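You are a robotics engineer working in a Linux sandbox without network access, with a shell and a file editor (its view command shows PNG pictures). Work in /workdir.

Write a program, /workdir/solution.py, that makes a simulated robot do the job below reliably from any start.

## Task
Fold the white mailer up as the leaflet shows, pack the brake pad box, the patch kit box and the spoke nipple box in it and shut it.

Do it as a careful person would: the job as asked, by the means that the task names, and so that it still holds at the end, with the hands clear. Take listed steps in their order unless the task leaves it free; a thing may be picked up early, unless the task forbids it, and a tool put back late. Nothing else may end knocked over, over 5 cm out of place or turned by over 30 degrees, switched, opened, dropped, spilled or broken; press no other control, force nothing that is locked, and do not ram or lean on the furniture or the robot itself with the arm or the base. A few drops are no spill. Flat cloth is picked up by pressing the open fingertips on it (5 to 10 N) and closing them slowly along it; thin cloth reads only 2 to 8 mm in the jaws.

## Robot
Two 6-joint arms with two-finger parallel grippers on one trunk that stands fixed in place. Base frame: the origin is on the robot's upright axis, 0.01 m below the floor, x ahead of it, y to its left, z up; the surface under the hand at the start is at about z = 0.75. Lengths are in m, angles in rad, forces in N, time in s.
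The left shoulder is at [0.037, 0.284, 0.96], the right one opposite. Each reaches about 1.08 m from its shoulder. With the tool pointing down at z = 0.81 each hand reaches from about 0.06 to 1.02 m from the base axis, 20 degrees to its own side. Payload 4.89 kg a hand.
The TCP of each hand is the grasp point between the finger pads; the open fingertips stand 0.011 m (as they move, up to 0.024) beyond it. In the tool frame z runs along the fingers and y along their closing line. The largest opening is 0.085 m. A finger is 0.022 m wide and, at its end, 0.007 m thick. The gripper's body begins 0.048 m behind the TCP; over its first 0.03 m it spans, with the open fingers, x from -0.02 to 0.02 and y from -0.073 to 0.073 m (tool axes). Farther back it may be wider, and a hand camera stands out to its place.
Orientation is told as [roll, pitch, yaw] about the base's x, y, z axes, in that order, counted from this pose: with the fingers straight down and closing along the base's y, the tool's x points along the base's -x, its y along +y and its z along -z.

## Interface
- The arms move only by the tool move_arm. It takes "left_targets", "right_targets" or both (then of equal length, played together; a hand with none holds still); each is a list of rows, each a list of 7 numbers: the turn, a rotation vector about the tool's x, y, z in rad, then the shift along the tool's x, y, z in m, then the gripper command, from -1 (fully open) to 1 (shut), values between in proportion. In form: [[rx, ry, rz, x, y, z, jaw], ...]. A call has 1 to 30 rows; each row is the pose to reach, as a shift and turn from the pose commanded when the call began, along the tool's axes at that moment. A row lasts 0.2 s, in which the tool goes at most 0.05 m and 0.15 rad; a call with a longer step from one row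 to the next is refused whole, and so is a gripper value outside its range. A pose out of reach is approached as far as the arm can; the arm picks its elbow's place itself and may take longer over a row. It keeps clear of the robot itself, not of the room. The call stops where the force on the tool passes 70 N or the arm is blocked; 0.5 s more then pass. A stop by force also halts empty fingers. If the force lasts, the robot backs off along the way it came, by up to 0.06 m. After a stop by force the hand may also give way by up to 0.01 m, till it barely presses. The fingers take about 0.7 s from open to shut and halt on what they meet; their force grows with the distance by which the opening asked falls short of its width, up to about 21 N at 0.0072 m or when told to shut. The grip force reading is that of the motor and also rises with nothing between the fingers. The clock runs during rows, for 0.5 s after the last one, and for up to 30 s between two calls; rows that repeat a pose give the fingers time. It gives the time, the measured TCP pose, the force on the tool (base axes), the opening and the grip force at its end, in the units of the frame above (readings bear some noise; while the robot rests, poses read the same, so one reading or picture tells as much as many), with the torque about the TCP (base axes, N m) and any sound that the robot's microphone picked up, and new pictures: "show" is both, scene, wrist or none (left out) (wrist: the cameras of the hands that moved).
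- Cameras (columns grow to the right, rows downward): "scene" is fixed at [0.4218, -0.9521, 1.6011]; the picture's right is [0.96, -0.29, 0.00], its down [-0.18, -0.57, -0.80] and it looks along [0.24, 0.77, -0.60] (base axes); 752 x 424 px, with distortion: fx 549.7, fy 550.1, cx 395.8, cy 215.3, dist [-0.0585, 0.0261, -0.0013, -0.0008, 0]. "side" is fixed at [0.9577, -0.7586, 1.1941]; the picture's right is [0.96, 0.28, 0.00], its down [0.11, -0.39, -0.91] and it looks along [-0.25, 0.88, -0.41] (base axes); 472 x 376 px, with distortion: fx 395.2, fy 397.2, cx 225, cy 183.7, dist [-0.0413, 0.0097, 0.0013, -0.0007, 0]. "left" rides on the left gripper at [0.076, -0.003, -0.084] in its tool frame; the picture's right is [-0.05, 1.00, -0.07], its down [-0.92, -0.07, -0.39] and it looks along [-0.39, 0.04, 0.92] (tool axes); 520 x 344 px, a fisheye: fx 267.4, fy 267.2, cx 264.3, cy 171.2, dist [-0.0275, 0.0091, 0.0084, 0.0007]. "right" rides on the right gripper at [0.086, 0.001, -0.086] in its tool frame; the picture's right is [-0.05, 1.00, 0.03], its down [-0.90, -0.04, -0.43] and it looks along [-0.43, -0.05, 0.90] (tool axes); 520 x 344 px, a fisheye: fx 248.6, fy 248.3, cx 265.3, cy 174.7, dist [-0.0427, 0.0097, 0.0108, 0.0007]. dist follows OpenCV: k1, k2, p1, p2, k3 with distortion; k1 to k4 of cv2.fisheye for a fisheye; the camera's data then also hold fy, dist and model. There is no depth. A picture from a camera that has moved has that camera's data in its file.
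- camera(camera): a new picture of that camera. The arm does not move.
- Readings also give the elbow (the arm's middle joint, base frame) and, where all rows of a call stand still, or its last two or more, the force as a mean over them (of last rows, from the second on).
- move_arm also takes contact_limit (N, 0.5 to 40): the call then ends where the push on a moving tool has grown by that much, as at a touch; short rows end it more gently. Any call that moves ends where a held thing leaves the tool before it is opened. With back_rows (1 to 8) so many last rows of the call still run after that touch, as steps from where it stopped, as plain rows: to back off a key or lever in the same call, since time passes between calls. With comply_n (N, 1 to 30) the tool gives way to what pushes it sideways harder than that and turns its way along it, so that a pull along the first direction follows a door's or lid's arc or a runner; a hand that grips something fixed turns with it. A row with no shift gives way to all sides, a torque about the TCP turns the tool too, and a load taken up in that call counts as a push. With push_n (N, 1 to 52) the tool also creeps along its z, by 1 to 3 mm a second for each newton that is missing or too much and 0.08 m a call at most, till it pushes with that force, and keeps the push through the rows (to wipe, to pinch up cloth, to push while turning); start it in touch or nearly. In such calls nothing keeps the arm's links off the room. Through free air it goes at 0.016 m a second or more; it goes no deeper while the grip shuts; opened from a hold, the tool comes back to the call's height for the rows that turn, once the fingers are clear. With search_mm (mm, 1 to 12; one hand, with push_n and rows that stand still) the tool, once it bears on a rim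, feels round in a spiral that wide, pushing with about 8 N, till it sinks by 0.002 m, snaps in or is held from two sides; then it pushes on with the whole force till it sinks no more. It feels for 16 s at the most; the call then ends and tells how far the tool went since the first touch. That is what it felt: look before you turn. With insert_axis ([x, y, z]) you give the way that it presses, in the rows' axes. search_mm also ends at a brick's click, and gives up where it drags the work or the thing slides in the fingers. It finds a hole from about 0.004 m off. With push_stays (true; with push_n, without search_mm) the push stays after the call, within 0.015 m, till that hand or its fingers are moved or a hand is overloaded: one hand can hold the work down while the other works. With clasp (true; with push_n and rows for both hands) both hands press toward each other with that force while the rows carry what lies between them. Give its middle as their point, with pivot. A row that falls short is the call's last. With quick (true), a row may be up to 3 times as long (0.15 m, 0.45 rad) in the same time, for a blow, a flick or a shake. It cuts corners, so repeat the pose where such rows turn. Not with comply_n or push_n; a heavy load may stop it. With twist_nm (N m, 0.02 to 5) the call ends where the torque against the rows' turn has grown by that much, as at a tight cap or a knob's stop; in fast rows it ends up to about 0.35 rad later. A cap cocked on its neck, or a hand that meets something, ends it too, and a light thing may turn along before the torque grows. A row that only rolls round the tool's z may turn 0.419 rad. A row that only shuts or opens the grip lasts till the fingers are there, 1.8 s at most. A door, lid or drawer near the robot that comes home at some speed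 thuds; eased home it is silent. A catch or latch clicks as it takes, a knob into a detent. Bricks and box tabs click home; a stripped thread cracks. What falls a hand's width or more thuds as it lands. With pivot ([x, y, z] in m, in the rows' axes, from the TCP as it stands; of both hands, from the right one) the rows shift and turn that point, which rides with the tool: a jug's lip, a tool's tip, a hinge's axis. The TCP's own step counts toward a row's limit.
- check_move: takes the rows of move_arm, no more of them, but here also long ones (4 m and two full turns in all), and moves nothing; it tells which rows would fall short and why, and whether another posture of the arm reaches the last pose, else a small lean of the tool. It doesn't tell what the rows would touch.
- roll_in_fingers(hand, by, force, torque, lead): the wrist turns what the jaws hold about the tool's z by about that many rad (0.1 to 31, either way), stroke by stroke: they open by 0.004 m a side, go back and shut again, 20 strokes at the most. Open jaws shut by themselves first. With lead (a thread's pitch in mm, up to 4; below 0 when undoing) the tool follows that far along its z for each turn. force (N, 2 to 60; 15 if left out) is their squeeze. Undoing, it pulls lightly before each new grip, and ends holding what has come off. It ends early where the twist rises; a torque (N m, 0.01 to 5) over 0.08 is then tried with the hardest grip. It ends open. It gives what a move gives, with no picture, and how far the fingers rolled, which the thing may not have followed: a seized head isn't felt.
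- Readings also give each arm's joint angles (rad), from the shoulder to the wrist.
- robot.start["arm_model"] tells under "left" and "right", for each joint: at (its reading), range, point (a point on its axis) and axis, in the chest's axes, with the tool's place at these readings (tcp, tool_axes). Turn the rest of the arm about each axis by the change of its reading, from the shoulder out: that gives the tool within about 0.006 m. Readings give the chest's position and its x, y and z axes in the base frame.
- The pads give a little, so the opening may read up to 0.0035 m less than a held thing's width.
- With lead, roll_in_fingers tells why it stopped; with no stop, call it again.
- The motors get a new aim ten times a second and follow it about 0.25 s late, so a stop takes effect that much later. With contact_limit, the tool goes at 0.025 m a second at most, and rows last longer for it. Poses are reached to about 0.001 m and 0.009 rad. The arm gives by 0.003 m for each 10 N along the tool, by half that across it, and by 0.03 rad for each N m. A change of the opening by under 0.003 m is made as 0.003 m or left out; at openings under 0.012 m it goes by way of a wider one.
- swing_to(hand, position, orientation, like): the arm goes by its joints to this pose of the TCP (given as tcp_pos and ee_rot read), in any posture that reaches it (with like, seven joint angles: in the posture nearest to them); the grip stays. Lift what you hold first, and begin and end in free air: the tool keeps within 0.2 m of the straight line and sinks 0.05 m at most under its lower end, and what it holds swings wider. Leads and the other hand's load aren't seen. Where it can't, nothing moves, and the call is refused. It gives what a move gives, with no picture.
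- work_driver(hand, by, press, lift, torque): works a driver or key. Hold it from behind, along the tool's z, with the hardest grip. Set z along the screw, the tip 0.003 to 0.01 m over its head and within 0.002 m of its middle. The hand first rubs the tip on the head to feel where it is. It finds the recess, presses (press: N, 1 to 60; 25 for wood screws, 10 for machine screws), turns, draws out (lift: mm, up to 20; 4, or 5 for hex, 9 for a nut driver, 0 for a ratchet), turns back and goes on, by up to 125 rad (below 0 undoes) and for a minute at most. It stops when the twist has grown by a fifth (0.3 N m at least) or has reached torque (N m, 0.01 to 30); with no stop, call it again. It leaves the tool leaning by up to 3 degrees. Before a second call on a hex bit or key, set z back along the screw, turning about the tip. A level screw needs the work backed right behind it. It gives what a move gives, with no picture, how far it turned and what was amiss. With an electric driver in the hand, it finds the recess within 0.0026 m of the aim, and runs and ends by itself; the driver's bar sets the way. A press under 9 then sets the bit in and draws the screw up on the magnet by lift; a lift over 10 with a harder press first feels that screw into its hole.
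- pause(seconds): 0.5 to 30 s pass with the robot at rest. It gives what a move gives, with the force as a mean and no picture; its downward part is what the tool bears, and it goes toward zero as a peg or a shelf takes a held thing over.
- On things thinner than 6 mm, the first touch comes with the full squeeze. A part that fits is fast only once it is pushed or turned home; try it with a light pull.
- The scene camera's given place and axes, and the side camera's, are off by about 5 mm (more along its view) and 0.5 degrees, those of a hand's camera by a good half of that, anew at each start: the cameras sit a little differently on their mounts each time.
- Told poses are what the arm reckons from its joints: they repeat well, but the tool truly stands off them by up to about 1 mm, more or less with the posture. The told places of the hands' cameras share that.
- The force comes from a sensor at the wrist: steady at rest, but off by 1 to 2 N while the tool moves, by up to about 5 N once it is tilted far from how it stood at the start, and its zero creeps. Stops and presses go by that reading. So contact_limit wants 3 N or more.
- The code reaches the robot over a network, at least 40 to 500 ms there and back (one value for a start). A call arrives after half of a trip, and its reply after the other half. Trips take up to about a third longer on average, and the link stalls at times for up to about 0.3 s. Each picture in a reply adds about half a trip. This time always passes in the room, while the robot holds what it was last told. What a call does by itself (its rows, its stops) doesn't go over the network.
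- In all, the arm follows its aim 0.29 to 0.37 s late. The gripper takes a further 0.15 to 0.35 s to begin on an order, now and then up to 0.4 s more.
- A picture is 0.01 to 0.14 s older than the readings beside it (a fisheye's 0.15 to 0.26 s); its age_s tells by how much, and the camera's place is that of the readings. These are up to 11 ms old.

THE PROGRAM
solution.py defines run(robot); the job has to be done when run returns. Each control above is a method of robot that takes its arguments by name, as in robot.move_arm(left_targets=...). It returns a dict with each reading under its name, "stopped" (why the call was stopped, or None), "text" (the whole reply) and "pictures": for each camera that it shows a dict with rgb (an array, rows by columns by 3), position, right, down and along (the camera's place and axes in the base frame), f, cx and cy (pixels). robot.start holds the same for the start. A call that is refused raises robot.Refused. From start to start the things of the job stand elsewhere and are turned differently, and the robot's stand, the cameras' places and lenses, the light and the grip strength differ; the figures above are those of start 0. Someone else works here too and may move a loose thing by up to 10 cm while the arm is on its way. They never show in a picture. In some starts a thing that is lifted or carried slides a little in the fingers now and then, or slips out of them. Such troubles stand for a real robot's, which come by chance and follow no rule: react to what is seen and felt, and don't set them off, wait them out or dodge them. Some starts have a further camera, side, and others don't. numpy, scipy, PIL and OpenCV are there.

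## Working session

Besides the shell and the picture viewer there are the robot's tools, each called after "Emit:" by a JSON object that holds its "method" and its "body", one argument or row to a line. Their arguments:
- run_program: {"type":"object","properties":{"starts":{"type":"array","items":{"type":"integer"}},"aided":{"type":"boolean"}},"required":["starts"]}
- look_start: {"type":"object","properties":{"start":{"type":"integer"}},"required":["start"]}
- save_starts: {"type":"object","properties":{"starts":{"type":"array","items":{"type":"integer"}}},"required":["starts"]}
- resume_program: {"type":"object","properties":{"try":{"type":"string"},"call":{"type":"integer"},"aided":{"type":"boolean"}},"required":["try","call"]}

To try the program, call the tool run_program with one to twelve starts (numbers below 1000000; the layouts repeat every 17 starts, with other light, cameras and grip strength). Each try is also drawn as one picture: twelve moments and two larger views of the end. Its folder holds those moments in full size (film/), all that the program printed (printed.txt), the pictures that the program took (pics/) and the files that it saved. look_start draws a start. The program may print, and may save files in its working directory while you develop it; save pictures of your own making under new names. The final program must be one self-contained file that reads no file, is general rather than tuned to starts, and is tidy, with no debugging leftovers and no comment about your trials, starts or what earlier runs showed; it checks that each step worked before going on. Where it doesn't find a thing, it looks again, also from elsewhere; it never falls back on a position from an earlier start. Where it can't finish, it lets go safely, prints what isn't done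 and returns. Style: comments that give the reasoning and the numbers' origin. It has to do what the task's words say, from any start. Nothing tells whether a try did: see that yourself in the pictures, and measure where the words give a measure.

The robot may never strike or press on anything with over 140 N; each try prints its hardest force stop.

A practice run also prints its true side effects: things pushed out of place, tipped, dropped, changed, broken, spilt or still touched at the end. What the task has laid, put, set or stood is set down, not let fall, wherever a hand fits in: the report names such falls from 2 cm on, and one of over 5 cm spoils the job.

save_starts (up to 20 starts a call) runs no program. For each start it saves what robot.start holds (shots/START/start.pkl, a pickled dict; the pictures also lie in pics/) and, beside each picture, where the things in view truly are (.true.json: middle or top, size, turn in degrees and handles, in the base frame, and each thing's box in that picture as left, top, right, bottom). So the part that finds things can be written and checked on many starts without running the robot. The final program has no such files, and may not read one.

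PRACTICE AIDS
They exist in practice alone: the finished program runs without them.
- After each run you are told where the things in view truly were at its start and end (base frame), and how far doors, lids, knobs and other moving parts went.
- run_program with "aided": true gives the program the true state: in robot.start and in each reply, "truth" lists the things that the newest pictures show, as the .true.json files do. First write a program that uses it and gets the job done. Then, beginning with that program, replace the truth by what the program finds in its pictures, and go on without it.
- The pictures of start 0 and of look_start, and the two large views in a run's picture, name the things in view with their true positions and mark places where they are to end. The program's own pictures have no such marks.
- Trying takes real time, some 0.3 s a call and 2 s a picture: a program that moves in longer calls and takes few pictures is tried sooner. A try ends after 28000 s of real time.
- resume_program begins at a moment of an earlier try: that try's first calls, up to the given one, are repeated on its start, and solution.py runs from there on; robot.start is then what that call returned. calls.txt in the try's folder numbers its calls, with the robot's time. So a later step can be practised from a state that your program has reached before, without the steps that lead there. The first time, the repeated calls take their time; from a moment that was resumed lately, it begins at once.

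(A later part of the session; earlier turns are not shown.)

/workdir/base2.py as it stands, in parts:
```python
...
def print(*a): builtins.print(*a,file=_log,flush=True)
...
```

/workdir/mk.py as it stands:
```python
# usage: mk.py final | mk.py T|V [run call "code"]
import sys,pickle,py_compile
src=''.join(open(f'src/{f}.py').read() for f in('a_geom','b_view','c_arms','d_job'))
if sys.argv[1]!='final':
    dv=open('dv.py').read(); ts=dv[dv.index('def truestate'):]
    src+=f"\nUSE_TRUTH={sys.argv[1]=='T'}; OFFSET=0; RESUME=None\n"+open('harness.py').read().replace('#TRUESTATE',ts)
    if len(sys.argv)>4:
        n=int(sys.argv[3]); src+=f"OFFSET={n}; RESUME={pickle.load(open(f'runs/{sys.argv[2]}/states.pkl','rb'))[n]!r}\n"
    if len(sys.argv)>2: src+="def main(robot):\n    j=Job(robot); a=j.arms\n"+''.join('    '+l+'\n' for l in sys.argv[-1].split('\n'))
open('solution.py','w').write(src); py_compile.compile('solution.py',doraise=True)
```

View /workdir/runs/083_start159729/film.png

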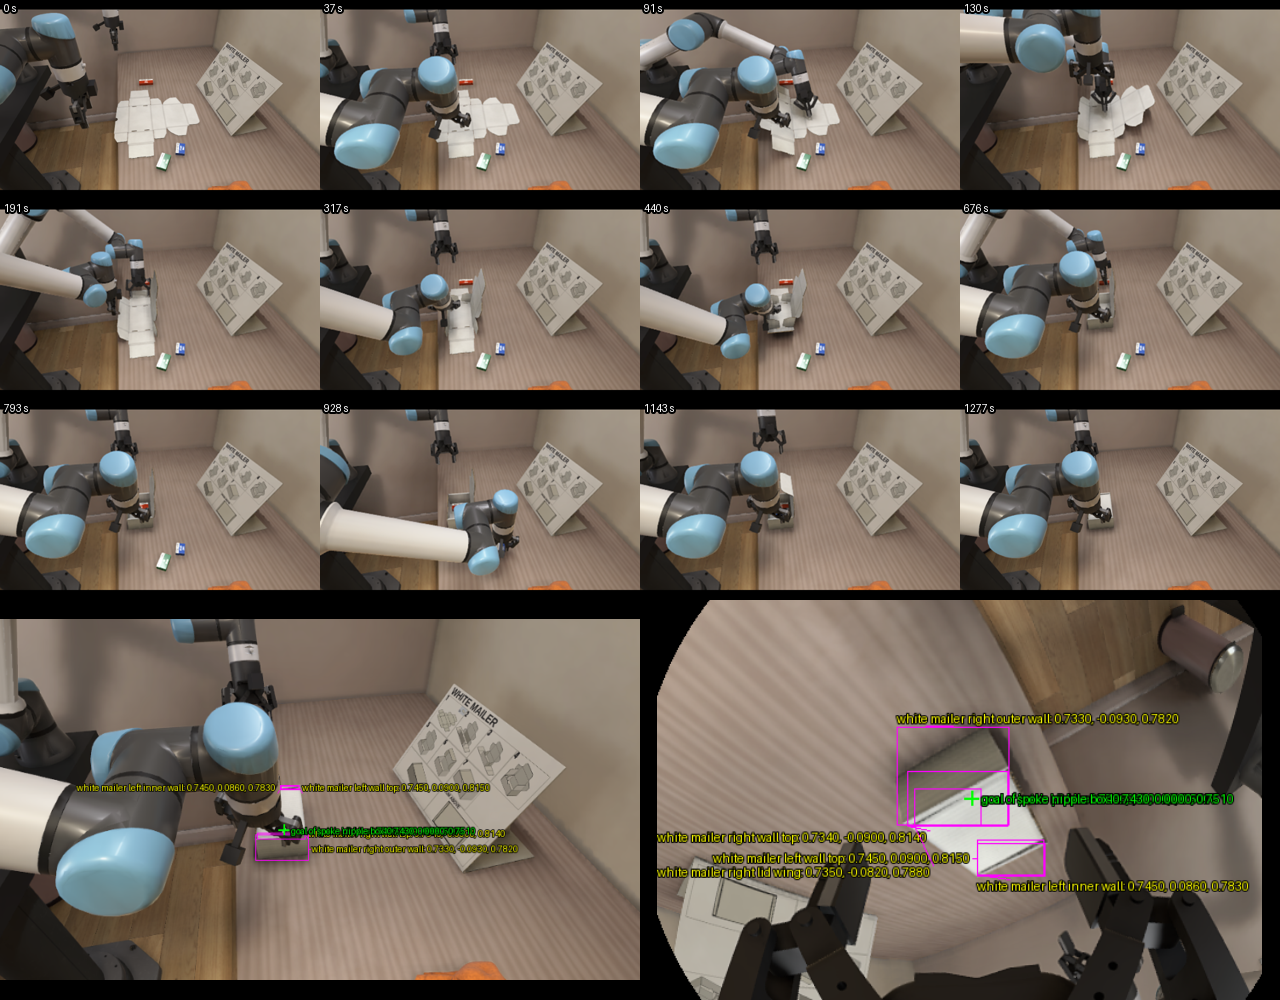

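```bash
cd /workdir && python3 mk.py final && wc -l solution.py && (python3 -m pyflakes solution.py || true) && awk 'length>112' solution.py; grep -nE "truth|pickle|open\(|log\(|SPY" solution.py; python3 -c "
import random,glob
used={int(d.split('start')[1]) for d in glob.glob('runs/*_start*')}
random.seed(84)
S=[random.randrange(1000,58000)*17+l for l in (0,1,2,3,5,7,8,10,11,12,15,16)]
print(S,[s in used for s in S])"; md5sum solution.py
```

```text
1578 solution.py
181:        r, g, b = np.log(self.rgb.astype(np.float32) + 20).transpose(2, 0, 1)
[831997, 332946, 880330, 58585, 561940, 21886, 598238, 753875, 371869, 945178, 236077, 529855] [False, False, False, False, False, False, False, False, False, False, False, False]
70a8eabf0fb7ef25b22434757192e6e3  solution.py
python3.13: No module named pyflakes
```

Emit:
{"method": "run_program", "body": {
  "starts": [831997,332946,880330,58585,561940,21886,598238,753875,371869,945178,236077,529855]
}}

```text
start 831997: the program ran to its end; ended at 962 s after 440 calls; force stops 0; side effects: none; picture: runs/084_start831997/film.png
truly, at the start (base frame, m): white mailer middle [0.609, 0.014, 0.751], turned -75.0 degrees; brake pad box middle [0.556, 0.347, 0.758], turned 41.0 degrees; white mailer inside top [0.613, 0.015, 0.753], turned -75.0 degrees; patch kit box middle [0.716, -0.285, 0.757], turned -100.0 degrees; spoke nipple box middle [0.855, -0.164, 0.758], turned -88.0 degrees; white mailer right inner wall middle [0.659, -0.176, 0.751], turned to 0.0 degrees (shut 90.0, open 0.0); white mailer left inner wall middle [0.559, 0.205, 0.751], turned to 0.0 degrees (shut 90.0, open 0.0); white mailer right wall top middle [0.65, -0.142, 0.751], turned to 0.0 degrees (shut 90.0, open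 0.0); white mailer left wall top middle [0.568, 0.171, 0.751], turned to 0.0 degrees (shut 90.0, open 0.0); white mailer left outer wall middle [0.577, 0.136, 0.751], turned to -0.0 degrees (shut 90.0, open 0.0); white mailer left front ear middle [0.495, 0.103, 0.751], turned to -0.0 degrees (shut 90.0, open 0.0); white mailer right outer wall middle [0.641, -0.108, 0.751], turned to -0.0 degrees (shut 90.0, open 0.0); white mailer left back ear middle [0.665, 0.148, 0.751], turned to 0.0 degrees (shut 90.0, open 0.0); white mailer right back ear middle [0.723, -0.075, 0.751], turned to 0.0 degrees (shut 90.0, open 0.0); white mailer right front ear middle [0.553, -0.119, 0.751], turned to -0.0 degrees (shut 90.0, open 0.0); white mailer front wall middle [0.523, -0.008, 0.751], turned to -0.0 degrees (shut 90.0, open 0.0)
truly, at the end (base frame, m): white mailer middle [0.614, -0.01, 0.751], turned -91.0 degrees; brake pad box middle [0.618, 0.043, 0.761], turned -2.0 degrees; white mailer inside top [0.618, -0.01, 0.753], turned -91.0 degrees; patch kit box middle [0.617, -0.06, 0.76], turned 178.0 degrees; spoke nipple box middle [0.618, -0.009, 0.761], turned 178.0 degrees; white mailer left wall top middle [0.616, 0.081, 0.816], turned to 93.0 degrees (shut 90.0, open 0.0); white mailer right wall top middle [0.612, -0.1, 0.816], turned to 92.8 degrees (shut 90.0, open 0.0); white mailer left front ear middle [0.584, 0.081, 0.783], turned to 89.5 degrees (shut 90.0, open 0.0); white mailer left outer wall middle [0.616, 0.084, 0.784], turned to 89.6 degrees (shut 90.0, open 0.0); white mailer right front ear middle [0.58, -0.099, 0.783], turned to 89.5 degrees (shut 90.0, open 0.0); white mailer right outer wall middle [0.611, -0.103, 0.784], turned to 89.6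 degrees (shut 90.0, open 0.0); white mailer left lid wing middle [0.617, 0.073, 0.79], turned to 89.1 degrees (shut 90.0, open 0.0); white mailer right lid wing middle [0.613, -0.092, 0.79], turned to 89.1 degrees (shut 90.0, open 0.0); white mailer left inner wall middle [0.616, 0.077, 0.784], turned to 86.3 degrees (shut 90.0, open 0.0); white mailer right inner wall middle [0.612, -0.096, 0.784], turned to 86.5 degrees (shut 90.0, open 0.0); white mailer right back ear middle [0.642, -0.101, 0.782], turned to 89.5 degrees (shut 90.0, open 0.0)
truly, parts that move: white mailer right inner wall turns from 90 (shut) to 0 (open) degrees: 0 at the start, 0 to 108.5 on the way, 86.5 at the end; white mailer left inner wall turns from 90 (shut) to 0 (open) degrees: 0 at the start, 0 to 100.6 on the way, 86.3 at the end; white mailer right wall top turns from 90 (shut) to 0 (open) degrees: 0 at the start, -0.7 to 99.2 on the way, 92.8 at the end; white mailer left wall top turns from 90 (shut) to 0 (open) degrees: 0 at the start, 0 to 98.3 on the way, 93 at the end; white mailer left outer wall turns from 90 (shut) to 0 (open) degrees: -0 at the start, -0 to 90.4 on the way, 89.6 at the end; white mailer left front ear turns from 90 (shut) to 0 (open) degrees: -0 at the start, -25.5 to 161.9 on the way, 89.5 at the end; white mailer right outer wall turns from 90 (shut) to 0 (open) degrees: -0 at the start, -0.2 to 90.4 on the way, 89.6 at the end; white mailer left back ear turns from 90 (shut) to 0 (open) degrees: 0 at the start, -28.7 to 155.2 on the way, 89.5 at the end
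The mailer is folded, packed and shut.

start 332946: the program ran to its end; ended at 996 s after 460 calls; force stops 0; side effects: none; picture: runs/084_start332946/film.png
truly, at the start (base frame, m): white mailer middle [0.626, 0.003, 0.736], turned -104.0 degrees; brake pad box middle [0.706, 0.321, 0.742], turned 83.0 degrees; white mailer inside top [0.63, 0.002, 0.737], turned -104.0 degrees; patch kit box middle [0.574, -0.282, 0.743], turned -117.0 degrees; spoke nipple box middle [0.653, -0.293, 0.743], turned -92.0 degrees; white mailer left front ear middle [0.568, 0.136, 0.736], turned to -0.0 degrees (shut 90.0, open 0.0); white mailer left outer wall middle [0.656, 0.126, 0.736], turned to -0.0 degrees (shut 90.0, open 0.0); white mailer front wall middle [0.54, 0.024, 0.736], turned to 0.0 degrees (shut 90.0, open 0.0); white mailer left wall top middle [0.664, 0.16, 0.736], turned to 0.0 degrees (shut 90.0, open 0.0); white mailer left inner wall middle [0.673, 0.195, 0.736], turned to 0.0 degrees (shut 90.0, open 0.0); white mailer left back ear middle [0.738, 0.094, 0.736], turned to 0.0 degrees (shut 90.0, open 0.0); white mailer right front ear middle [0.513, -0.088, 0.736], turned to -0.0 degrees (shut 90.0, open 0.0); white mailer back wall middle [0.712, -0.018, 0.736], turned to -0.0 degrees (shut 90.0, open 0.0); orange t-shirt middle [0.73, -0.566, 0.764], its own corners (two of the hem, then the upper outer ends) [[0.659, -0.528, 0.736], [0.712, -0.591, 0.739], [0.698, -0.646, 0.735], [0.696, -0.467, 0.735]], the middle of its top edge [0.82, -0.612, 0.743], 18% lying open; white mailer right inner wall middle [0.579, -0.188, 0.736], turned to 0.0 degrees (shut 90.0, open 0.0); white mailer right outer wall middle [0.596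, -0.119, 0.736], turned to -0.0 degrees (shut 90.0, open 0.0)
truly, at the end (base frame, m): white mailer middle [0.635, 0.025, 0.736], turned -89.0 degrees; brake pad box middle [0.638, 0.076, 0.745], turned -179.0 degrees; white mailer inside top [0.639, 0.025, 0.737], turned -89.0 degrees; patch kit box middle [0.638, -0.028, 0.746], turned -179.0 degrees; spoke nipple box middle [0.64, 0.025, 0.746], turned -179.0 degrees; white mailer left wall top middle [0.634, 0.115, 0.801], turned to 93.0 degrees (shut 90.0, open 0.0); white mailer right wall top middle [0.636, -0.065, 0.801], turned to 93.2 degrees (shut 90.0, open 0.0); white mailer right front ear middle [0.604, -0.066, 0.767], turned to 89.5 degrees (shut 90.0, open 0.0); white mailer left front ear middle [0.602, 0.115, 0.767], turned to 89.5 degrees (shut 90.0, open 0.0); white mailer left outer wall middle [0.634, 0.118, 0.769], turned to 89.6 degrees (shut 90.0, open 0.0); white mailer right outer wall middle [0.636, -0.069, 0.769], turned to 89.6 degrees (shut 90.0, open 0.0); white mailer left lid wing middle [0.635, 0.107, 0.775], turned to 89.1 degrees (shut 90.0, open 0.0); white mailer right lid wing middle [0.637, -0.058, 0.775], turned to 89.1 degrees (shut 90.0, open 0.0); white mailer left inner wall middle [0.634, 0.111, 0.769], turned to 86.4 degrees (shut 90.0, open 0.0); white mailer right inner wall middle [0.636, -0.062, 0.769], turned to 86.1 degrees (shut 90.0, open 0.0); white mailer left back ear middle [0.665, 0.115, 0.767], turned to 89.5 degrees (shut 90.0, open 0.0)
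truly, parts that move: white mailer left front ear turns from 90 (shut) to 0 (open) degrees: -0 at the start, -22 to 159.8 on the way, 89.5 at the end; white mailer left outer wall turns from 90 (shut) to 0 (open) degrees: -0 at the start, -0.1 to 90.4 on the way, 89.6 at the end; white mailer front wall turns from 90 (shut) to 0 (open) degrees: 0 at the start, 0 to 146 on the way, 89.4 at the end; white mailer left wall top turns from 90 (shut) to 0 (open) degrees: 0 at the start, -0.7 to 98.6 on the way, 93 at the end; white mailer left inner wall turns from 90 (shut) to 0 (open) degrees: 0 at the start, 0 to 108.8 on the way, 86.4 at the end; white mailer left back ear turns from 90 (shut) to 0 (open) degrees: 0 at the start, -30.1 to 154.7 on the way, 89.5 at the end; white mailer right front ear turns from 90 (shut) to 0 (open) degrees: -0 at the start, -22 to 161.4 on the way, 89.5 at the end; white mailer back wall turns from 90 (shut) to 0 (open) degrees: -0 at the start, -0 to 92.4 on the way, 90.8 at the end
The mailer is folded, packed and shut.

start 880330: the program ran to its end; ended at 960 s after 447 calls; force stops 0; side effects: none; picture: runs/084_start880330/film.png
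truly, at the start (base frame, m): white mailer middle [0.648, 0.001, 0.74], turned -100.0 degrees; brake pad box middle [0.713, 0.372, 0.747], turned -127.0 degrees; white mailer inside top [0.652, 0.0, 0.742], turned -100.0 degrees; patch kit box middle [0.642, -0.34, 0.747], turned -108.0 degrees; spoke nipple box middle [0.78, -0.285, 0.747], turned -105.0 degrees; white mailer left wall top middle [0.677, 0.16, 0.74], turned to 0.0 degrees (shut 90.0, open 0.0); white mailer left inner wall middle [0.683, 0.195, 0.74], turned to 0.0 degrees (shut 90.0, open 0.0); white mailer left front ear middle [0.583, 0.13, 0.74], turned to -0.0 degrees (shut 90.0, open 0.0); white mailer left outer wall middle [0.671, 0.125, 0.74], turned to -0.0 degrees (shut 90.0, open 0.0); white mailer right inner wall middle [0.613, -0.193, 0.74], turned to 0.0 degrees (shut 90.0, open 0.0); white mailer left back ear middle [0.755, 0.098, 0.74], turned to 0.0 degrees (shut 90.0, open 0.0); white mailer right wall top middle [0.619, -0.158, 0.74], turned to 0.0 degrees (shut 90.0, open 0.0); white mailer front wall middle [0.561, 0.017, 0.74], turned to 0.0 degrees (shut 90.0, open 0.0); white mailer right back ear middle [0.714, -0.128, 0.74], turned to 0.0 degrees (shut 90.0, open 0.0); white mailer right outer wall middle [0.625, -0.123, 0.74], turned to -0.0 degrees (shut 90.0, open 0.0); white mailer back wall middle [0.736, -0.015, 0.74], turned to -0.0 degrees (shut 90.0, open 0.0)
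truly, at the end (base frame, m): white mailer middle [0.655, -0.001, 0.74], turned -90.0 degrees; brake pad box middle [0.657, 0.049, 0.75], turned 180.0 degrees; white mailer inside top [0.659, -0.001, 0.742], turned -90.0 degrees; patch kit box middle [0.658, -0.054, 0.75], turned -180.0 degrees; spoke nipple box middle [0.658, -0.002, 0.75], turned -180.0 degrees; white mailer left wall top middle [0.654, 0.089, 0.806], turned to 90.4 degrees (shut 90.0, open 0.0); white mailer right wall top middle [0.656, -0.091, 0.805], turned to 90.7 degrees (shut 90.0, open 0.0); white mailer left front ear middle [0.622, 0.089, 0.772], turned to 89.5 degrees (shut 90.0, open 0.0); white mailer left outer wall middle [0.654, 0.092, 0.773], turned to 89.6 degrees (shut 90.0, open 0.0); white mailer right front ear middle [0.624, -0.092, 0.772], turned to 89.5 degrees (shut 90.0, open 0.0); white mailer right outer wall middle [0.656, -0.095, 0.773], turned to 89.6 degrees (shut 90.0, open 0.0); white mailer left lid wing middle [0.655, 0.081, 0.779], turned to 90.4 degrees (shut 90.0, open 0.0); white mailer right lid wing middle [0.657, -0.083, 0.779], turned to 89.1 degrees (shut 90.0, open 0.0); white mailer left inner wall middle [0.654, 0.085, 0.773], turned to 88.9 degrees (shut 90.0, open 0.0); white mailer right inner wall middle [0.656, -0.088, 0.773], turned to 88.6 degrees (shut 90.0, open 0.0); white mailer left back ear middle [0.685, 0.089, 0.771], turned to 89.5 degrees (shut 90.0, open 0.0)
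truly, parts that move: white mailer left wall top turns from 90 (shut) to 0 (open) degrees: 0 at the start, -0.7 to 98.6 on the way, 90.4 at the end; white mailer left inner wall turns from 90 (shut) to 0 (open) degrees: 0 at the start, 0 to 105.2 on the way, 88.9 at the end; white mailer left front ear turns from 90 (shut) to 0 (open) degrees: -0 at the start, -21.4 to 160.5 on the way, 89.5 at the end; white mailer left outer wall turns from 90 (shut) to 0 (open) degrees: -0 at the start, -0.8 to 90.4 on the way, 89.6 at the end; white mailer right inner wall turns from 90 (shut) to 0 (open) degrees: 0 at the start, 0 to 102 on the way, 88.6 at the end; white mailer left back ear turns from 90 (shut) to 0 (open) degrees: 0 at the start, -34.6 to 152.8 on the way, 89.5 at the end; white mailer right wall top turns from 90 (shut) to 0 (open) degrees: 0 at the start, 0 to 99.2 on the way, 90.7 at the end; white mailer front wall turns from 90 (shut) to 0 (open) degrees: 0 at the start, 0 to 145.7 on the way, 89.2 at the end
The mailer is folded, packed and shut.

start 58585: the program ran to its end; ended at 964 s after 470 calls; force stops 0; side effects: none; picture: runs/084_start58585/film.png
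truly, at the start (base frame, m): white mailer middle [0.581, 0.047, 0.738], turned -93.0 degrees; brake pad box middle [0.728, 0.329, 0.745], turned 144.0 degrees; white mailer inside top [0.585, 0.047, 0.74], turned -93.0 degrees; patch kit box middle [0.55, -0.243, 0.745], turned -144.0 degrees; spoke nipple box middle [0.624, -0.326, 0.745], turned -118.0 degrees; white mailer left inner wall middle [0.59, 0.244, 0.738], turned to 0.0 degrees (shut 90.0, open 0.0); white mailer left wall top middle [0.588, 0.209, 0.738], turned to 0.0 degrees (shut 90.0, open 0.0); white mailer left outer wall middle [0.587, 0.173, 0.738], turned to -0.0 degrees (shut 90.0, open 0.0); white mailer left back ear middle [0.674, 0.158, 0.738], turned to 0.0 degrees (shut 90.0, open 0.0); white mailer left front ear middle [0.499, 0.166, 0.738], turned to -0.0 degrees (shut 90.0, open 0.0); white mailer left lid wing middle [0.762, 0.144, 0.738], turned to 0.0 degrees (shut 90.0, open 0.0); white mailer right inner wall middle [0.571, -0.15, 0.738], turned to 0.0 degrees (shut 90.0, open 0.0); white mailer back wall middle [0.67, 0.043, 0.738], turned to -0.0 degrees (shut 90.0, open 0.0); white mailer right wall top middle [0.573, -0.115, 0.738], turned to 0.0 degrees (shut 90.0, open 0.0); white mailer front wall middle [0.492, 0.051, 0.738], turned to -0.0 degrees (shut 90.0, open 0.0); white mailer right outer wall middle [0.575, -0.079, 0.738], turned to -0.0 degrees (shut 90.0, open 0.0)
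truly, at the end (base frame, m): white mailer middle [0.584, 0.049, 0.738], turned -89.0 degrees; brake pad box middle [0.586, 0.098, 0.748], turned -179.0 degrees; white mailer inside top [0.588, 0.049, 0.74], turned -89.0 degrees; patch kit box middle [0.588, -0.001, 0.748], turned -179.0 degrees; spoke nipple box middle [0.588, 0.049, 0.748], turned -179.0 degrees; white mailer left wall top middle [0.583, 0.139, 0.803], turned to 93.3 degrees (shut 90.0, open 0.0); white mailer right wall top middle [0.586, -0.042, 0.803], turned to 94.2 degrees (shut 90.0, open 0.0); white mailer right front ear middle [0.554, -0.042, 0.77], turned to 89.5 degrees (shut 90.0, open 0.0); white mailer left front ear middle [0.551, 0.138, 0.77], turned to 89.5 degrees (shut 90.0, open 0.0); white mailer left outer wall middle [0.583, 0.142, 0.771], turned to 89.6 degrees (shut 90.0, open 0.0); white mailer right outer wall middle [0.586, -0.045, 0.771], turned to 89.6 degrees (shut 90.0, open 0.0); white mailer left lid wing middle [0.584, 0.131, 0.777], turned to 89.2 degrees (shut 90.0, open 0.0); white mailer right lid wing middle [0.587, -0.034, 0.777], turned to 89.1 degrees (shut 90.0, open 0.0); white mailer left inner wall middle [0.583, 0.135, 0.771], turned to 86.1 degrees (shut 90.0, open 0.0); white mailer right inner wall middle [0.586, -0.038, 0.771], turned to 85.1 degrees (shut 90.0, open 0.0); white mailer left back ear middle [0.614, 0.139, 0.769], turned to 89.5 degrees (shut 90.0, open 0.0)
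truly, parts that move: white mailer left inner wall turns from 90 (shut) to 0 (open) degrees: 0 at the start, 0 to 109.6 on the way, 86.1 at the end; white mailer left wall top turns from 90 (shut) to 0 (open) degrees: 0 at the start, 0 to 99.1 on the way, 93.3 at the end; white mailer left outer wall turns from 90 (shut) to 0 (open) degrees: -0 at the start, -0 to 90.2 on the way, 89.6 at the end; white mailer left back ear turns from 90 (shut) to 0 (open) degrees: 0 at the start, -27.8 to 155.8 on the way, 89.5 at the end; white mailer left front ear turns from 90 (shut) to 0 (open) degrees: -0 at the start, -26.9 to 161.5 on the way, 89.5 at the end; white mailer left lid wing turns from 90 (shut) to 0 (open) degrees: 0 at the start, -0.4 to 164.1 on the way, 89.2 at the end; white mailer right inner wall turns from 90 (shut) to 0 (open) degrees: 0 at the start, 0 to 103.4 on the way, 85.1 at the end; white mailer back wall turns from 90 (shut) to 0 (open) degrees: -0 at the start, -0 to 91.2 on the way, 91.1 at the end
The mailer is folded, packed and shut.

start 561940: the program ran to its end; ended at 926 s after 460 calls; force stops 0; side effects: none; picture: runs/084_start561940/film.png
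truly, at the start (base frame, m): white mailer middle [0.646, -0.029, 0.745], turned -109.0 degrees; brake pad box middle [0.636, 0.342, 0.752], turned 27.0 degrees; white mailer inside top [0.65, -0.031, 0.746], turned -109.0 degrees; patch kit box middle [0.664, -0.325, 0.751], turned -103.0 degrees; spoke nipple box middle [0.771, -0.307, 0.752], turned -95.0 degrees; white mailer right inner wall middle [0.58, -0.215, 0.745], turned to 0.0 degrees (shut 90.0, open 0.0); white mailer right wall top middle [0.592, -0.182, 0.745], turned to 0.0 degrees (shut 90.0, open 0.0); white mailer left front ear middle [0.602, 0.108, 0.745], turned to -0.0 degrees (shut 90.0, open 0.0); white mailer right outer wall middle [0.604, -0.148, 0.745], turned to -0.0 degrees (shut 90.0, open 0.0); white mailer right front ear middle [0.525, -0.108, 0.745], turned to -0.0 degrees (shut 90.0, open 0.0); white mailer right back ear middle [0.69, -0.167, 0.745], turned to 0.0 degrees (shut 90.0, open 0.0); white mailer front wall middle [0.563, 0.0, 0.745], turned to 0.0 degrees (shut 90.0, open 0.0); white mailer left outer wall middle [0.688, 0.09, 0.745], turned to -0.0 degrees (shut 90.0, open 0.0); white mailer left wall top middle [0.7, 0.123, 0.745], turned to 0.0 degrees (shut 90.0, open 0.0); white mailer left inner wall middle [0.712, 0.157, 0.745], turned to 0.0 degrees (shut 90.0, open 0.0); white mailer right lid wing middle [0.777, -0.188, 0.745], turned to 0.0 degrees (shut 90.0, open 0.0)
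truly, at the end (base frame, m): white mailer middle [0.65, 0.008, 0.745], turned -89.0 degrees; brake pad box middle [0.652, 0.061, 0.755], turned 1.0 degrees; white mailer inside top [0.654, 0.009, 0.746], turned -89.0 degrees; patch kit box middle [0.654, -0.043, 0.754], turned -179.0 degrees; spoke nipple box middle [0.652, 0.009, 0.755], turned -179.0 degrees; white mailer left wall top middle [0.648, 0.099, 0.81], turned to 90.8 degrees (shut 90.0, open 0.0); white mailer right wall top middle [0.652, -0.082, 0.81], turned to 90.6 degrees (shut 90.0, open 0.0); white mailer left lid wing middle [0.648, 0.09, 0.787], turned to 89.8 degrees (shut 90.0, open 0.0); white mailer left front ear middle [0.616, 0.098, 0.776], turned to 89.5 degrees (shut 90.0, open 0.0); white mailer left outer wall middle [0.648, 0.102, 0.778], turned to 89.6 degrees (shut 90.0, open 0.0); white mailer right front ear middle [0.62, -0.082, 0.776], turned to 89.5 degrees (shut 90.0, open 0.0); white mailer right lid wing middle [0.651, -0.074, 0.787], turned to 89.2 degrees (shut 90.0, open 0.0); white mailer right outer wall middle [0.652, -0.085, 0.778], turned to 89.6 degrees (shut 90.0, open 0.0); white mailer left inner wall middle [0.648, 0.095, 0.778], turned to 88.6 degrees (shut 90.0, open 0.0); white mailer right inner wall middle [0.652, -0.078, 0.778], turned to 88.8 degrees (shut 90.0, open 0.0); white mailer left back ear middle [0.679, 0.099, 0.776], turned to 89.5 degrees (shut 90.0, open 0.0)
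truly, parts that move: white mailer right inner wall turns from 90 (shut) to 0 (open) degrees: 0 at the start, 0 to 109.7 on the way, 88.8 at the end; white mailer right wall top turns from 90 (shut) to 0 (open) degrees: 0 at the start, 0 to 99.3 on the way, 90.6 at the end; white mailer left front ear turns from 90 (shut) to 0 (open) degrees: -0 at the start, -25.5 to 161.1 on the way, 89.5 at the end; white mailer right outer wall turns from 90 (shut) to 0 (open) degrees: -0 at the start, -0 to 90.4 on the way, 89.6 at the end; white mailer right front ear turns from 90 (shut) to 0 (open) degrees: -0 at the start, -25.5 to 161.8 on the way, 89.5 at the end; white mailer right back ear turns from 90 (shut) to 0 (open) degrees: 0 at the start, -36.2 to 157.5 on the way, 89.5 at the end; white mailer front wall turns from 90 (shut) to 0 (open) degrees: 0 at the start, 0 to 147.2 on the way, 89.4 at the end; white mailer left outer wall turns from 90 (shut) to 0 (open) degrees: -0 at the start, -0 to 90.4 on the way, 89.6 at the end
The mailer is folded, packed and shut.

start 21886: the program ran to its end; ended at 1013 s after 451 calls; force stops 0; side effects: none; picture: runs/084_start21886/film.png
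truly, at the start (base frame, m): white mailer middle [0.395, -0.101, 0.744], turned -58.0 degrees; brake pad box middle [0.42, 0.211, 0.75], turned -86.0 degrees; white mailer inside top [0.398, -0.099, 0.745], turned -58.0 degrees; patch kit box middle [0.381, -0.386, 0.751], turned -85.0 degrees; spoke nipple box middle [0.473, -0.386, 0.75], turned -131.0 degrees; white mailer right inner wall middle [0.499, -0.268, 0.744], turned to 0.0 degrees (shut 90.0, open 0.0); white mailer lid middle [0.544, -0.008, 0.744], turned to -0.0 degrees (shut 90.0, open 0.0); white mailer tuck flap middle [0.615, 0.037, 0.744], turned to -0.0 degrees (shut 90.0, open 0.0); white mailer right wall top middle [0.48, -0.238, 0.744], turned to 0.0 degrees (shut 90.0, open 0.0); white mailer left lid wing middle [0.488, 0.082, 0.744], turned to 0.0 degrees (shut 90.0, open 0.0); white mailer right front ear middle [0.381, -0.245, 0.744], turned to -0.0 degrees (shut 90.0, open 0.0); white mailer back wall middle [0.47, -0.054, 0.744], turned to -0.0 degrees (shut 90.0, open 0.0); white mailer right outer wall middle [0.461, -0.208, 0.744], turned to -0.0 degrees (shut 90.0, open 0.0); white mailer right lid wing middle [0.601, -0.098, 0.744], turned to 0.0 degrees (shut 90.0, open 0.0); white mailer left back ear middle [0.408, 0.043, 0.744], turned to 0.0 degrees (shut 90.0, open 0.0); orange t-shirt middle [0.565, -0.674, 0.772], its own corners (two of the hem, then the upper outer ends) [[0.49, -0.644, 0.744], [0.55, -0.701, 0.747], [0.543, -0.757, 0.743], [0.521, -0.579, 0.743]], the middle of its top edge [0.659, -0.71, 0.751], 18% lying open
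truly, at the end (base frame, m): white mailer middle [0.516, -0.08, 0.744], turned -90.0 degrees; brake pad box middle [0.516, -0.028, 0.753], turned 0.0 degrees; white mailer inside top [0.52, -0.08, 0.745], turned -90.0 degrees; patch kit box middle [0.519, -0.135, 0.754], turned 180.0 degrees; spoke nipple box middle [0.52, -0.08, 0.753], turned 180.0 degrees; white mailer left wall top middle [0.515, 0.01, 0.809], turned to 87.9 degrees (shut 90.0, open 0.0); white mailer right wall top middle [0.516, -0.17, 0.809], turned to 93.6 degrees (shut 90.0, open 0.0); white mailer left front ear middle [0.483, 0.01, 0.775], turned to 89.5 degrees (shut 90.0, open 0.0); white mailer right front ear middle [0.484, -0.17, 0.775], turned to 89.5 degrees (shut 90.0, open 0.0); white mailer left outer wall middle [0.515, 0.014, 0.777], turned to 89.6 degrees (shut 90.0, open 0.0); white mailer right outer wall middle [0.516, -0.173, 0.777], turned to 89.6 degrees (shut 90.0, open 0.0); white mailer left lid wing middle [0.516, 0.003, 0.783], turned to 89.1 degrees (shut 90.0, open 0.0); white mailer right lid wing middle [0.517, -0.162, 0.783], turned to 89.1 degrees (shut 90.0, open 0.0); white mailer left inner wall middle [0.515, 0.007, 0.777], turned to 91.5 degrees (shut 90.0, open 0.0); white mailer right inner wall middle [0.516, -0.166, 0.777], turned to 85.8 degrees (shut 90.0, open 0.0); white mailer left back ear middle [0.546, 0.011, 0.775], turned to 89.5 degrees (shut 90.0, open 0.0)
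truly, parts that move: white mailer right inner wall turns from 90 (shut) to 0 (open) degrees: 0 at the start, 0 to 109.7 on the way, 85.8 at the end; white mailer lid turns from 90 (shut) to 0 (open) degrees: -0 at the start, -58.6 to 91.2 on the way, 91.2 at the end; white mailer tuck flap turns from 90 (shut) to 0 (open) degrees: -0 at the start, -0.9 to 117.1 on the way, 88.4 at the end; white mailer right wall top turns from 90 (shut) to 0 (open) degrees: 0 at the start, 0 to 99.3 on the way, 93.6 at the end; white mailer left lid wing turns from 90 (shut) to 0 (open) degrees: 0 at the start, 0 to 163.2 on the way, 89.1 at the end; white mailer right front ear turns from 90 (shut) to 0 (open) degrees: -0 at the start, -23.7 to 160.2 on the way, 89.5 at the end; white mailer back wall turns from 90 (shut) to 0 (open) degrees: -0 at the start, -0 to 92.4 on the way, 91.1 at the end; white mailer right outer wall turns from 90 (shut) to 0 (open) degrees: -0 at the start, -0 to 90.4 on the way, 89.6 at the end
The mailer is folded, packed and shut.

start 598238: the program ran to its end; ended at 1074 s after 492 calls; force stops 0; side effects: none; picture: runs/084_start598238/film.png
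truly, at the start (base frame, m): white mailer middle [0.704, 0.06, 0.744], turned -99.0 degrees; brake pad box middle [0.871, 0.329, 0.751], turned -3.0 degrees; white mailer inside top [0.708, 0.059, 0.745], turned -99.0 degrees; patch kit box middle [0.562, -0.2, 0.75], turned -128.0 degrees; spoke nipple box middle [0.661, -0.278, 0.751], turned -135.0 degrees; white mailer right inner wall middle [0.675, -0.135, 0.744], turned to 0.0 degrees (shut 90.0, open 0.0); white mailer left front ear middle [0.634, 0.187, 0.744], turned to -0.0 degrees (shut 90.0, open 0.0); white mailer right wall top middle [0.68, -0.1, 0.744], turned to 0.0 degrees (shut 90.0, open 0.0); white mailer left inner wall middle [0.733, 0.255, 0.744], turned to 0.0 degrees (shut 90.0, open 0.0); white mailer left wall top middle [0.728, 0.22, 0.744], turned to 0.0 degrees (shut 90.0, open 0.0); white mailer right outer wall middle [0.685, -0.065, 0.744], turned to -0.0 degrees (shut 90.0, open 0.0); white mailer left outer wall middle [0.723, 0.185, 0.744], turned to -0.0 degrees (shut 90.0, open 0.0); white mailer right front ear middle [0.6, -0.041, 0.744], turned to -0.0 degrees (shut 90.0, open 0.0); white mailer right back ear middle [0.774, -0.067, 0.744], turned to 0.0 degrees (shut 90.0, open 0.0); white mailer front wall middle [0.616, 0.073, 0.744], turned to 0.0 degrees (shut 90.0, open 0.0); white mailer left back ear middle [0.808, 0.161, 0.744], turned to 0.0 degrees (shut 90.0, open 0.0)
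truly, at the end (base frame, m): white mailer middle [0.719, 0.01, 0.744], turned -92.0 degrees; brake pad box middle [0.723, 0.062, 0.754], turned -2.0 degrees; white mailer inside top [0.722, 0.01, 0.745], turned -92.0 degrees; patch kit box middle [0.721, -0.045, 0.753], turned 178.0 degrees; spoke nipple box middle [0.722, 0.01, 0.754], turned 178.0 degrees; white mailer right wall top middle [0.715, -0.08, 0.809], turned to 91.2 degrees (shut 90.0, open 0.0); white mailer left wall top middle [0.722, 0.1, 0.809], turned to 83.9 degrees (shut 90.0, open 0.0); white mailer left front ear middle [0.69, 0.101, 0.775], turned to 89.5 degrees (shut 90.0, open 0.0); white mailer right outer wall middle [0.715, -0.083, 0.777], turned to 89.6 degrees (shut 90.0, open 0.0); white mailer right front ear middle [0.684, -0.079, 0.775], turned to 89.5 degrees (shut 90.0, open 0.0); white mailer left outer wall middle [0.722, 0.104, 0.777], turned to 89.6 degrees (shut 90.0, open 0.0); white mailer right lid wing middle [0.717, -0.071, 0.783], turned to 91.6 degrees (shut 90.0, open 0.0); white mailer left lid wing middle [0.722, 0.091, 0.783], turned to 92.2 degrees (shut 90.0, open 0.0); white mailer right inner wall middle [0.716, -0.076, 0.777], turned to 88.1 degrees (shut 90.0, open 0.0); white mailer left inner wall middle [0.721, 0.097, 0.778], turned to 95.4 degrees (shut 90.0, open 0.0); white mailer right back ear middle [0.746, -0.081, 0.775], turned to 89.5 degrees (shut 90.0, open 0.0)
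truly, parts that move: white mailer right inner wall turns from 90 (shut) to 0 (open) degrees: 0 at the start, 0 to 100.3 on the way, 88.1 at the end; white mailer left front ear turns from 90 (shut) to 0 (open) degrees: -0 at the start, -12.8 to 161.2 on the way, 89.5 at the end; white mailer right wall top turns from 90 (shut) to 0 (open) degrees: 0 at the start, -0.7 to 99 on the way, 91.2 at the end; white mailer left inner wall turns from 90 (shut) to 0 (open) degrees: 0 at the start, 0 to 110 on the way, 95.4 at the end; white mailer left wall top turns from 90 (shut) to 0 (open) degrees: 0 at the start, 0 to 98.5 on the way, 83.9 at the end; white mailer right outer wall turns from 90 (shut) to 0 (open) degrees: -0 at the start, -0.7 to 90.4 on the way, 89.6 at the end; white mailer left outer wall turns from 90 (shut) to 0 (open) degrees: -0 at the start, -0 to 90.4 on the way, 89.6 at the end; white mailer right front ear turns from 90 (shut) to 0 (open) degrees: -0 at the start, -12.8 to 160.6 on the way, 89.5 at the end
The mailer is folded, packed and shut.

start 753875: the program ran to its end; ended at 917 s after 460 calls; force stops 0; side effects: none; picture: runs/084_start753875/film.png
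truly, at the start (base frame, m): white mailer middle [0.377, 0.022, 0.742], turned -54.0 degrees; brake pad box middle [0.361, 0.431, 0.749], turned -29.0 degrees; white mailer inside top [0.38, 0.024, 0.744], turned -54.0 degrees; patch kit box middle [0.435, -0.257, 0.749], turned -90.0 degrees; spoke nipple box middle [0.528, -0.222, 0.749], turned -95.0 degrees; white mailer tuck flap middle [0.588, 0.174, 0.742], turned to -0.0 degrees (shut 90.0, open 0.0); white mailer left lid wing middle [0.458, 0.211, 0.742], turned to 0.0 degrees (shut 90.0, open 0.0); white mailer lid middle [0.52, 0.125, 0.742], turned to -0.0 degrees (shut 90.0, open 0.0); white mailer right inner wall middle [0.492, -0.138, 0.742], turned to 0.0 degrees (shut 90.0, open 0.0); white mailer right wall top middle [0.472, -0.109, 0.742], turned to 0.0 degrees (shut 90.0, open 0.0); orange t-shirt middle [0.664, -0.486, 0.771], its own corners (two of the hem, then the upper outer ends) [[0.586, -0.468, 0.742], [0.654, -0.515, 0.745], [0.655, -0.572, 0.742], [0.606, -0.399, 0.742]], the middle of its top edge [0.763, -0.507, 0.75], 18% lying open; white mailer right lid wing middle [0.582, 0.04, 0.742], turned to 0.0 degrees (shut 90.0, open 0.0); white mailer left back ear middle [0.381, 0.167, 0.742], turned to 0.0 degrees (shut 90.0, open 0.0); white mailer back wall middle [0.449, 0.074, 0.742], turned to -0.0 degrees (shut 90.0, open 0.0); white mailer right outer wall middle [0.451, -0.08, 0.742], turned to -0.0 degrees (shut 90.0, open 0.0); mailer leaflet middle [0.832, 0.045, 0.873], turned -102.0 degrees
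truly, at the end (base frame, m): white mailer middle [0.524, 0.08, 0.742], turned -91.0 degrees; brake pad box middle [0.528, 0.131, 0.752], turned -2.0 degrees; white mailer inside top [0.528, 0.08, 0.744], turned -91.0 degrees; patch kit box middle [0.526, 0.026, 0.752], turned 178.0 degrees; spoke nipple box middle [0.525, 0.079, 0.752], turned 179.0 degrees; white mailer left wall top middle [0.526, 0.17, 0.807], turned to 93.8 degrees (shut 90.0, open 0.0); white mailer right wall top middle [0.521, -0.01, 0.807], turned to 93.0 degrees (shut 90.0, open 0.0); white mailer left front ear middle [0.494, 0.171, 0.774], turned to 89.5 degrees (shut 90.0, open 0.0); white mailer left outer wall middle [0.526, 0.174, 0.775], turned to 89.6 degrees (shut 90.0, open 0.0); white mailer right front ear middle [0.49, -0.009, 0.774], turned to 89.5 degrees (shut 90.0, open 0.0); white mailer right outer wall middle [0.521, -0.013, 0.775], turned to 89.6 degrees (shut 90.0, open 0.0); white mailer left lid wing middle [0.527, 0.162, 0.781], turned to 89.4 degrees (shut 90.0, open 0.0); white mailer right lid wing middle [0.523, -0.002, 0.781], turned to 89.1 degrees (shut 90.0, open 0.0); white mailer left inner wall middle [0.526, 0.167, 0.775], turned to 85.6 degrees (shut 90.0, open 0.0); white mailer right inner wall middle [0.521, -0.006, 0.775], turned to 86.3 degrees (shut 90.0, open 0.0); white mailer right back ear middle [0.552, -0.011, 0.773], turned to 89.5 degrees (shut 90.0, open 0.0)
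truly, parts that move: white mailer tuck flap turns from 90 (shut) to 0 (open) degrees: -0 at the start, -0 to 119 on the way, 88.4 at the end; white mailer left lid wing turns from 90 (shut) to 0 (open) degrees: 0 at the start, -0.9 to 164.9 on the way, 89.4 at the end; white mailer lid turns from 90 (shut) to 0 (open) degrees: -0 at the start, -58.8 to 91.2 on the way, 91.2 at the end; white mailer right inner wall turns from 90 (shut) to 0 (open) degrees: 0 at the start, 0 to 100.2 on the way, 86.3 at the end; white mailer right wall top turns from 90 (shut) to 0 (open) degrees: 0 at the start, -0.8 to 99.3 on the way, 93 at the end; white mailer right lid wing turns from 90 (shut) to 0 (open) degrees: 0 at the start, 0 to 164.2 on the way, 89.1 at the end; white mailer left back ear turns from 90 (shut) to 0 (open) degrees: 0 at the start, -35 to 155 on the way, 89.5 at the end; white mailer back wall turns from 90 (shut) to 0 (open) degrees: -0 at the start, -0 to 91.2 on the way, 91.1 at the end
The mailer is folded, packed and shut.

start 371869: the program ran to its end; ended at 965 s after 475 calls; force stops 0; side effects: mailer hangs over the edge; picture: runs/084_start371869/film.png
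truly, at the start (base frame, m): white mailer middle [0.602, -0.002, 0.74], turned -80.0 degrees; brake pad box middle [0.603, 0.356, 0.747], turned -73.0 degrees; white mailer inside top [0.606, -0.002, 0.742], turned -80.0 degrees; patch kit box middle [0.648, -0.321, 0.747], turned -107.0 degrees; spoke nipple box middle [0.747, -0.316, 0.747], turned -96.0 degrees; white mailer left inner wall middle [0.569, 0.192, 0.74], turned to 0.0 degrees (shut 90.0, open 0.0); white mailer left wall top middle [0.575, 0.157, 0.74], turned to 0.0 degrees (shut 90.0, open 0.0); white mailer left outer wall middle [0.581, 0.122, 0.74], turned to -0.0 degrees (shut 90.0, open 0.0); white mailer left back ear middle [0.669, 0.126, 0.74], turned to 0.0 degrees (shut 90.0, open 0.0); white mailer left front ear middle [0.496, 0.096, 0.74], turned to -0.0 degrees (shut 90.0, open 0.0); white mailer right inner wall middle [0.635, -0.197, 0.74], turned to 0.0 degrees (shut 90.0, open 0.0); white mailer left lid wing middle [0.758, 0.132, 0.74], turned to 0.0 degrees (shut 90.0, open 0.0); white mailer back wall middle [0.69, 0.013, 0.74], turned to -0.0 degrees (shut 90.0, open 0.0); white mailer right wall top middle [0.629, -0.162, 0.74], turned to 0.0 degrees (shut 90.0, open 0.0); white mailer front wall middle [0.514, -0.017, 0.74], turned to 0.0 degrees (shut 90.0, open 0.0); white mailer right outer wall middle [0.623, -0.127, 0.74], turned to -0.0 degrees (shut 90.0, open 0.0)
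truly, at the end (base frame, m): white mailer middle [0.5, -0.008, 0.74], turned -83.0 degrees; brake pad box middle [0.497, 0.044, 0.75], turned 6.0 degrees; white mailer inside top [0.504, -0.007, 0.742], turned -83.0 degrees; patch kit box middle [0.508, -0.059, 0.75], turned -175.0 degrees; spoke nipple box middle [0.504, -0.007, 0.75], turned -173.0 degrees; white mailer left lid wing middle [0.533, 0.08, 0.864], turned to 88.7 degrees (shut 90.0, open 0.0); white mailer right lid wing middle [0.553, -0.084, 0.864], turned to 90.8 degrees (shut 90.0, open 0.0); white mailer right wall top middle [0.51, -0.097, 0.805], turned to 93.3 degrees (shut 90.0, open 0.0); white mailer left wall top middle [0.489, 0.082, 0.805], turned to 92.7 degrees (shut 90.0, open 0.0); white mailer tuck flap middle [0.552, -0.001, 0.929], turned to 68.1 degrees (shut 90.0, open 0.0); white mailer left back ear middle [0.521, 0.086, 0.772], turned to 89.5 degrees (shut 90.0, open 0.0); white mailer right back ear middle [0.542, -0.093, 0.772], turned to 89.5 degrees (shut 90.0, open 0.0); white mailer right outer wall middle [0.511, -0.1, 0.773], turned to 89.6 degrees (shut 90.0, open 0.0); white mailer lid middle [0.566, 0.0, 0.859], turned to -10.0 degrees (shut 90.0, open 0.0); white mailer left outer wall middle [0.489, 0.085, 0.773], turned to 89.6 degrees (shut 90.0, open 0.0); white mailer right inner wall middle [0.51, -0.093, 0.773], turned to 86.0 degrees (shut 90.0, open 0.0)
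truly, parts that move: white mailer left inner wall turns from 90 (shut) to 0 (open) degrees: 0 at the start, 0 to 100.1 on the way, 86.6 at the end; white mailer left wall top turns from 90 (shut) to 0 (open) degrees: 0 at the start, 0 to 99 on the way, 92.7 at the end; white mailer left outer wall turns from 90 (shut) to 0 (open) degrees: -0 at the start, -0 to 90.4 on the way, 89.6 at the end; white mailer left back ear turns from 90 (shut) to 0 (open) degrees: 0 at the start, -40.7 to 155.3 on the way, 89.5 at the end; white mailer left front ear turns from 90 (shut) to 0 (open) degrees: -0 at the start, -25.6 to 161.6 on the way, 89.5 at the end; white mailer right inner wall turns from 90 (shut) to 0 (open) degrees: 0 at the start, 0 to 100.3 on the way, 86 at the end; white mailer left lid wing turns from 90 (shut) to 0 (open) degrees: 0 at the start, 0 to 164 on the way, 88.7 at the end; white mailer back wall turns from 90 (shut) to 0 (open) degrees: -0 at the start, -0 to 92.4 on the way, 89.5 at the end
The mailer is folded, packed and shut.

start 945178: the program ran to its end; ended at 1022 s after 446 calls; force stops 0; side effects: none; picture: runs/084_start945178/film.png
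truly, at the start (base frame, m): white mailer middle [0.605, -0.047, 0.75], turned -55.0 degrees; brake pad box middle [0.591, 0.289, 0.756], turned -69.0 degrees; white mailer inside top [0.608, -0.045, 0.752], turned -55.0 degrees; patch kit box middle [0.621, -0.3, 0.757], turned -94.0 degrees; spoke nipple box middle [0.767, -0.333, 0.757], turned -90.0 degrees; white mailer left inner wall middle [0.492, 0.115, 0.75], turned to 0.0 degrees (shut 90.0, open 0.0); white mailer left wall top middle [0.512, 0.086, 0.75], turned to 0.0 degrees (shut 90.0, open 0.0); white mailer left back ear middle [0.611, 0.097, 0.75], turned to 0.0 degrees (shut 90.0, open 0.0); white mailer left outer wall middle [0.533, 0.056, 0.75], turned to -0.0 degrees (shut 90.0, open 0.0); white mailer left lid wing middle [0.689, 0.141, 0.75], turned to 0.0 degrees (shut 90.0, open 0.0); white mailer left front ear middle [0.467, -0.003, 0.75], turned to -0.0 degrees (shut 90.0, open 0.0); white mailer back wall middle [0.678, 0.004, 0.75], turned to -0.0 degrees (shut 90.0, open 0.0); orange t-shirt middle [0.888, -0.579, 0.779], its own corners (two of the hem, then the upper outer ends) [[0.809, -0.562, 0.751], [0.878, -0.608, 0.754], [0.88, -0.665, 0.75], [0.828, -0.493, 0.75]], the middle of its top edge [0.987, -0.599, 0.758], 18% lying open; white mailer right inner wall middle [0.717, -0.209, 0.75], turned to 0.0 degrees (shut 90.0, open 0.0); white mailer lid middle [0.75, 0.053, 0.75], turned to -0.0 degrees (shut 90.0, open 0.0); white mailer right wall top middle [0.697, -0.18, 0.75], turned to 0.0 degrees (shut 90.0, open 0.0)
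truly, at the end (base frame, m): white mailer middle [0.611, -0.009, 0.75], turned -89.0 degrees; brake pad box middle [0.613, 0.041, 0.759], turned 1.0 degrees; white mailer inside top [0.615, -0.009, 0.752], turned -89.0 degrees; patch kit box middle [0.615, -0.06, 0.76], turned -179.0 degrees; spoke nipple box middle [0.614, -0.009, 0.76], turned -179.0 degrees; white mailer left wall top middle [0.61, 0.081, 0.816], turned to 90.3 degrees (shut 90.0, open 0.0); white mailer right wall top middle [0.613, -0.1, 0.815], turned to 93.6 degrees (shut 90.0, open 0.0); white mailer left front ear middle [0.578, 0.08, 0.782], turned to 89.5 degrees (shut 90.0, open 0.0); white mailer right front ear middle [0.581, -0.1, 0.782], turned to 89.5 degrees (shut 90.0, open 0.0); white mailer left outer wall middle [0.609, 0.084, 0.783], turned to 89.6 degrees (shut 90.0, open 0.0); white mailer right outer wall middle [0.613, -0.103, 0.783], turned to 89.6 degrees (shut 90.0, open 0.0); white mailer left lid wing middle [0.611, 0.073, 0.789], turned to 89.1 degrees (shut 90.0, open 0.0); white mailer right lid wing middle [0.614, -0.092, 0.789], turned to 89.2 degrees (shut 90.0, open 0.0); white mailer left inner wall middle [0.61, 0.077, 0.784], turned to 89.1 degrees (shut 90.0, open 0.0); white mailer right inner wall middle [0.613, -0.096, 0.783], turned to 85.8 degrees (shut 90.0, open 0.0); white mailer left back ear middle [0.64, 0.081, 0.781], turned to 89.5 degrees (shut 90.0, open 0.0)
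truly, parts that move: white mailer left inner wall turns from 90 (shut) to 0 (open) degrees: 0 at the start, 0 to 109.4 on the way, 89.1 at the end; white mailer left wall top turns from 90 (shut) to 0 (open) degrees: 0 at the start, 0 to 98.8 on the way, 90.3 at the end; white mailer left back ear turns from 90 (shut) to 0 (open) degrees: 0 at the start, -30.1 to 153.7 on the way, 89.5 at the end; white mailer left outer wall turns from 90 (shut) to 0 (open) degrees: -0 at the start, -0 to 90.4 on the way, 89.6 at the end; white mailer left lid wing turns from 90 (shut) to 0 (open) degrees: 0 at the start, -0.7 to 163.3 on the way, 89.1 at the end; white mailer left front ear turns from 90 (shut) to 0 (open) degrees: -0 at the start, -20.5 to 160.7 on the way, 89.5 at the end; white mailer back wall turns from 90 (shut) to 0 (open) degrees: -0 at the start, -0 to 92.4 on the way, 91.1 at the end; white mailer right inner wall turns from 90 (shut) to 0 (open) degrees: 0 at the start, 0 to 110 on the way, 85.8 at the end
The mailer is folded, packed and shut.

start 236077: the program ran to its end; ended at 988 s after 462 calls; force stops 0; side effects: none; picture: runs/084_start236077/film.png
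truly, at the start (base frame, m): white mailer middle [0.422, -0.029, 0.735], turned -93.0 degrees; brake pad box middle [0.532, 0.232, 0.741], turned -41.0 degrees; white mailer inside top [0.426, -0.029, 0.737], turned -93.0 degrees; patch kit box middle [0.401, -0.374, 0.741], turned -106.0 degrees; spoke nipple box middle [0.504, -0.392, 0.742], turned -113.0 degrees; white mailer left back ear middle [0.516, 0.082, 0.735], turned to 0.0 degrees (shut 90.0, open 0.0); white mailer left lid wing middle [0.604, 0.068, 0.735], turned to 0.0 degrees (shut 90.0, open 0.0); white mailer left outer wall middle [0.429, 0.097, 0.735], turned to -0.0 degrees (shut 90.0, open 0.0); white mailer back wall middle [0.511, -0.033, 0.735], turned to -0.0 degrees (shut 90.0, open 0.0); white mailer left wall top middle [0.43, 0.133, 0.735], turned to 0.0 degrees (shut 90.0, open 0.0); white mailer lid middle [0.598, -0.038, 0.735], turned to -0.0 degrees (shut 90.0, open 0.0); white mailer left inner wall middle [0.432, 0.168, 0.735], turned to 0.0 degrees (shut 90.0, open 0.0); white mailer tuck flap middle [0.682, -0.042, 0.735], turned to -0.0 degrees (shut 90.0, open 0.0); mailer leaflet middle [0.858, -0.212, 0.866], turned -119.0 degrees; white mailer left front ear middle [0.34, 0.091, 0.735], turned to -0.0 degrees (shut 90.0, open 0.0); white mailer right lid wing middle [0.593, -0.144, 0.735], turned to 0.0 degrees (shut 90.0, open 0.0)
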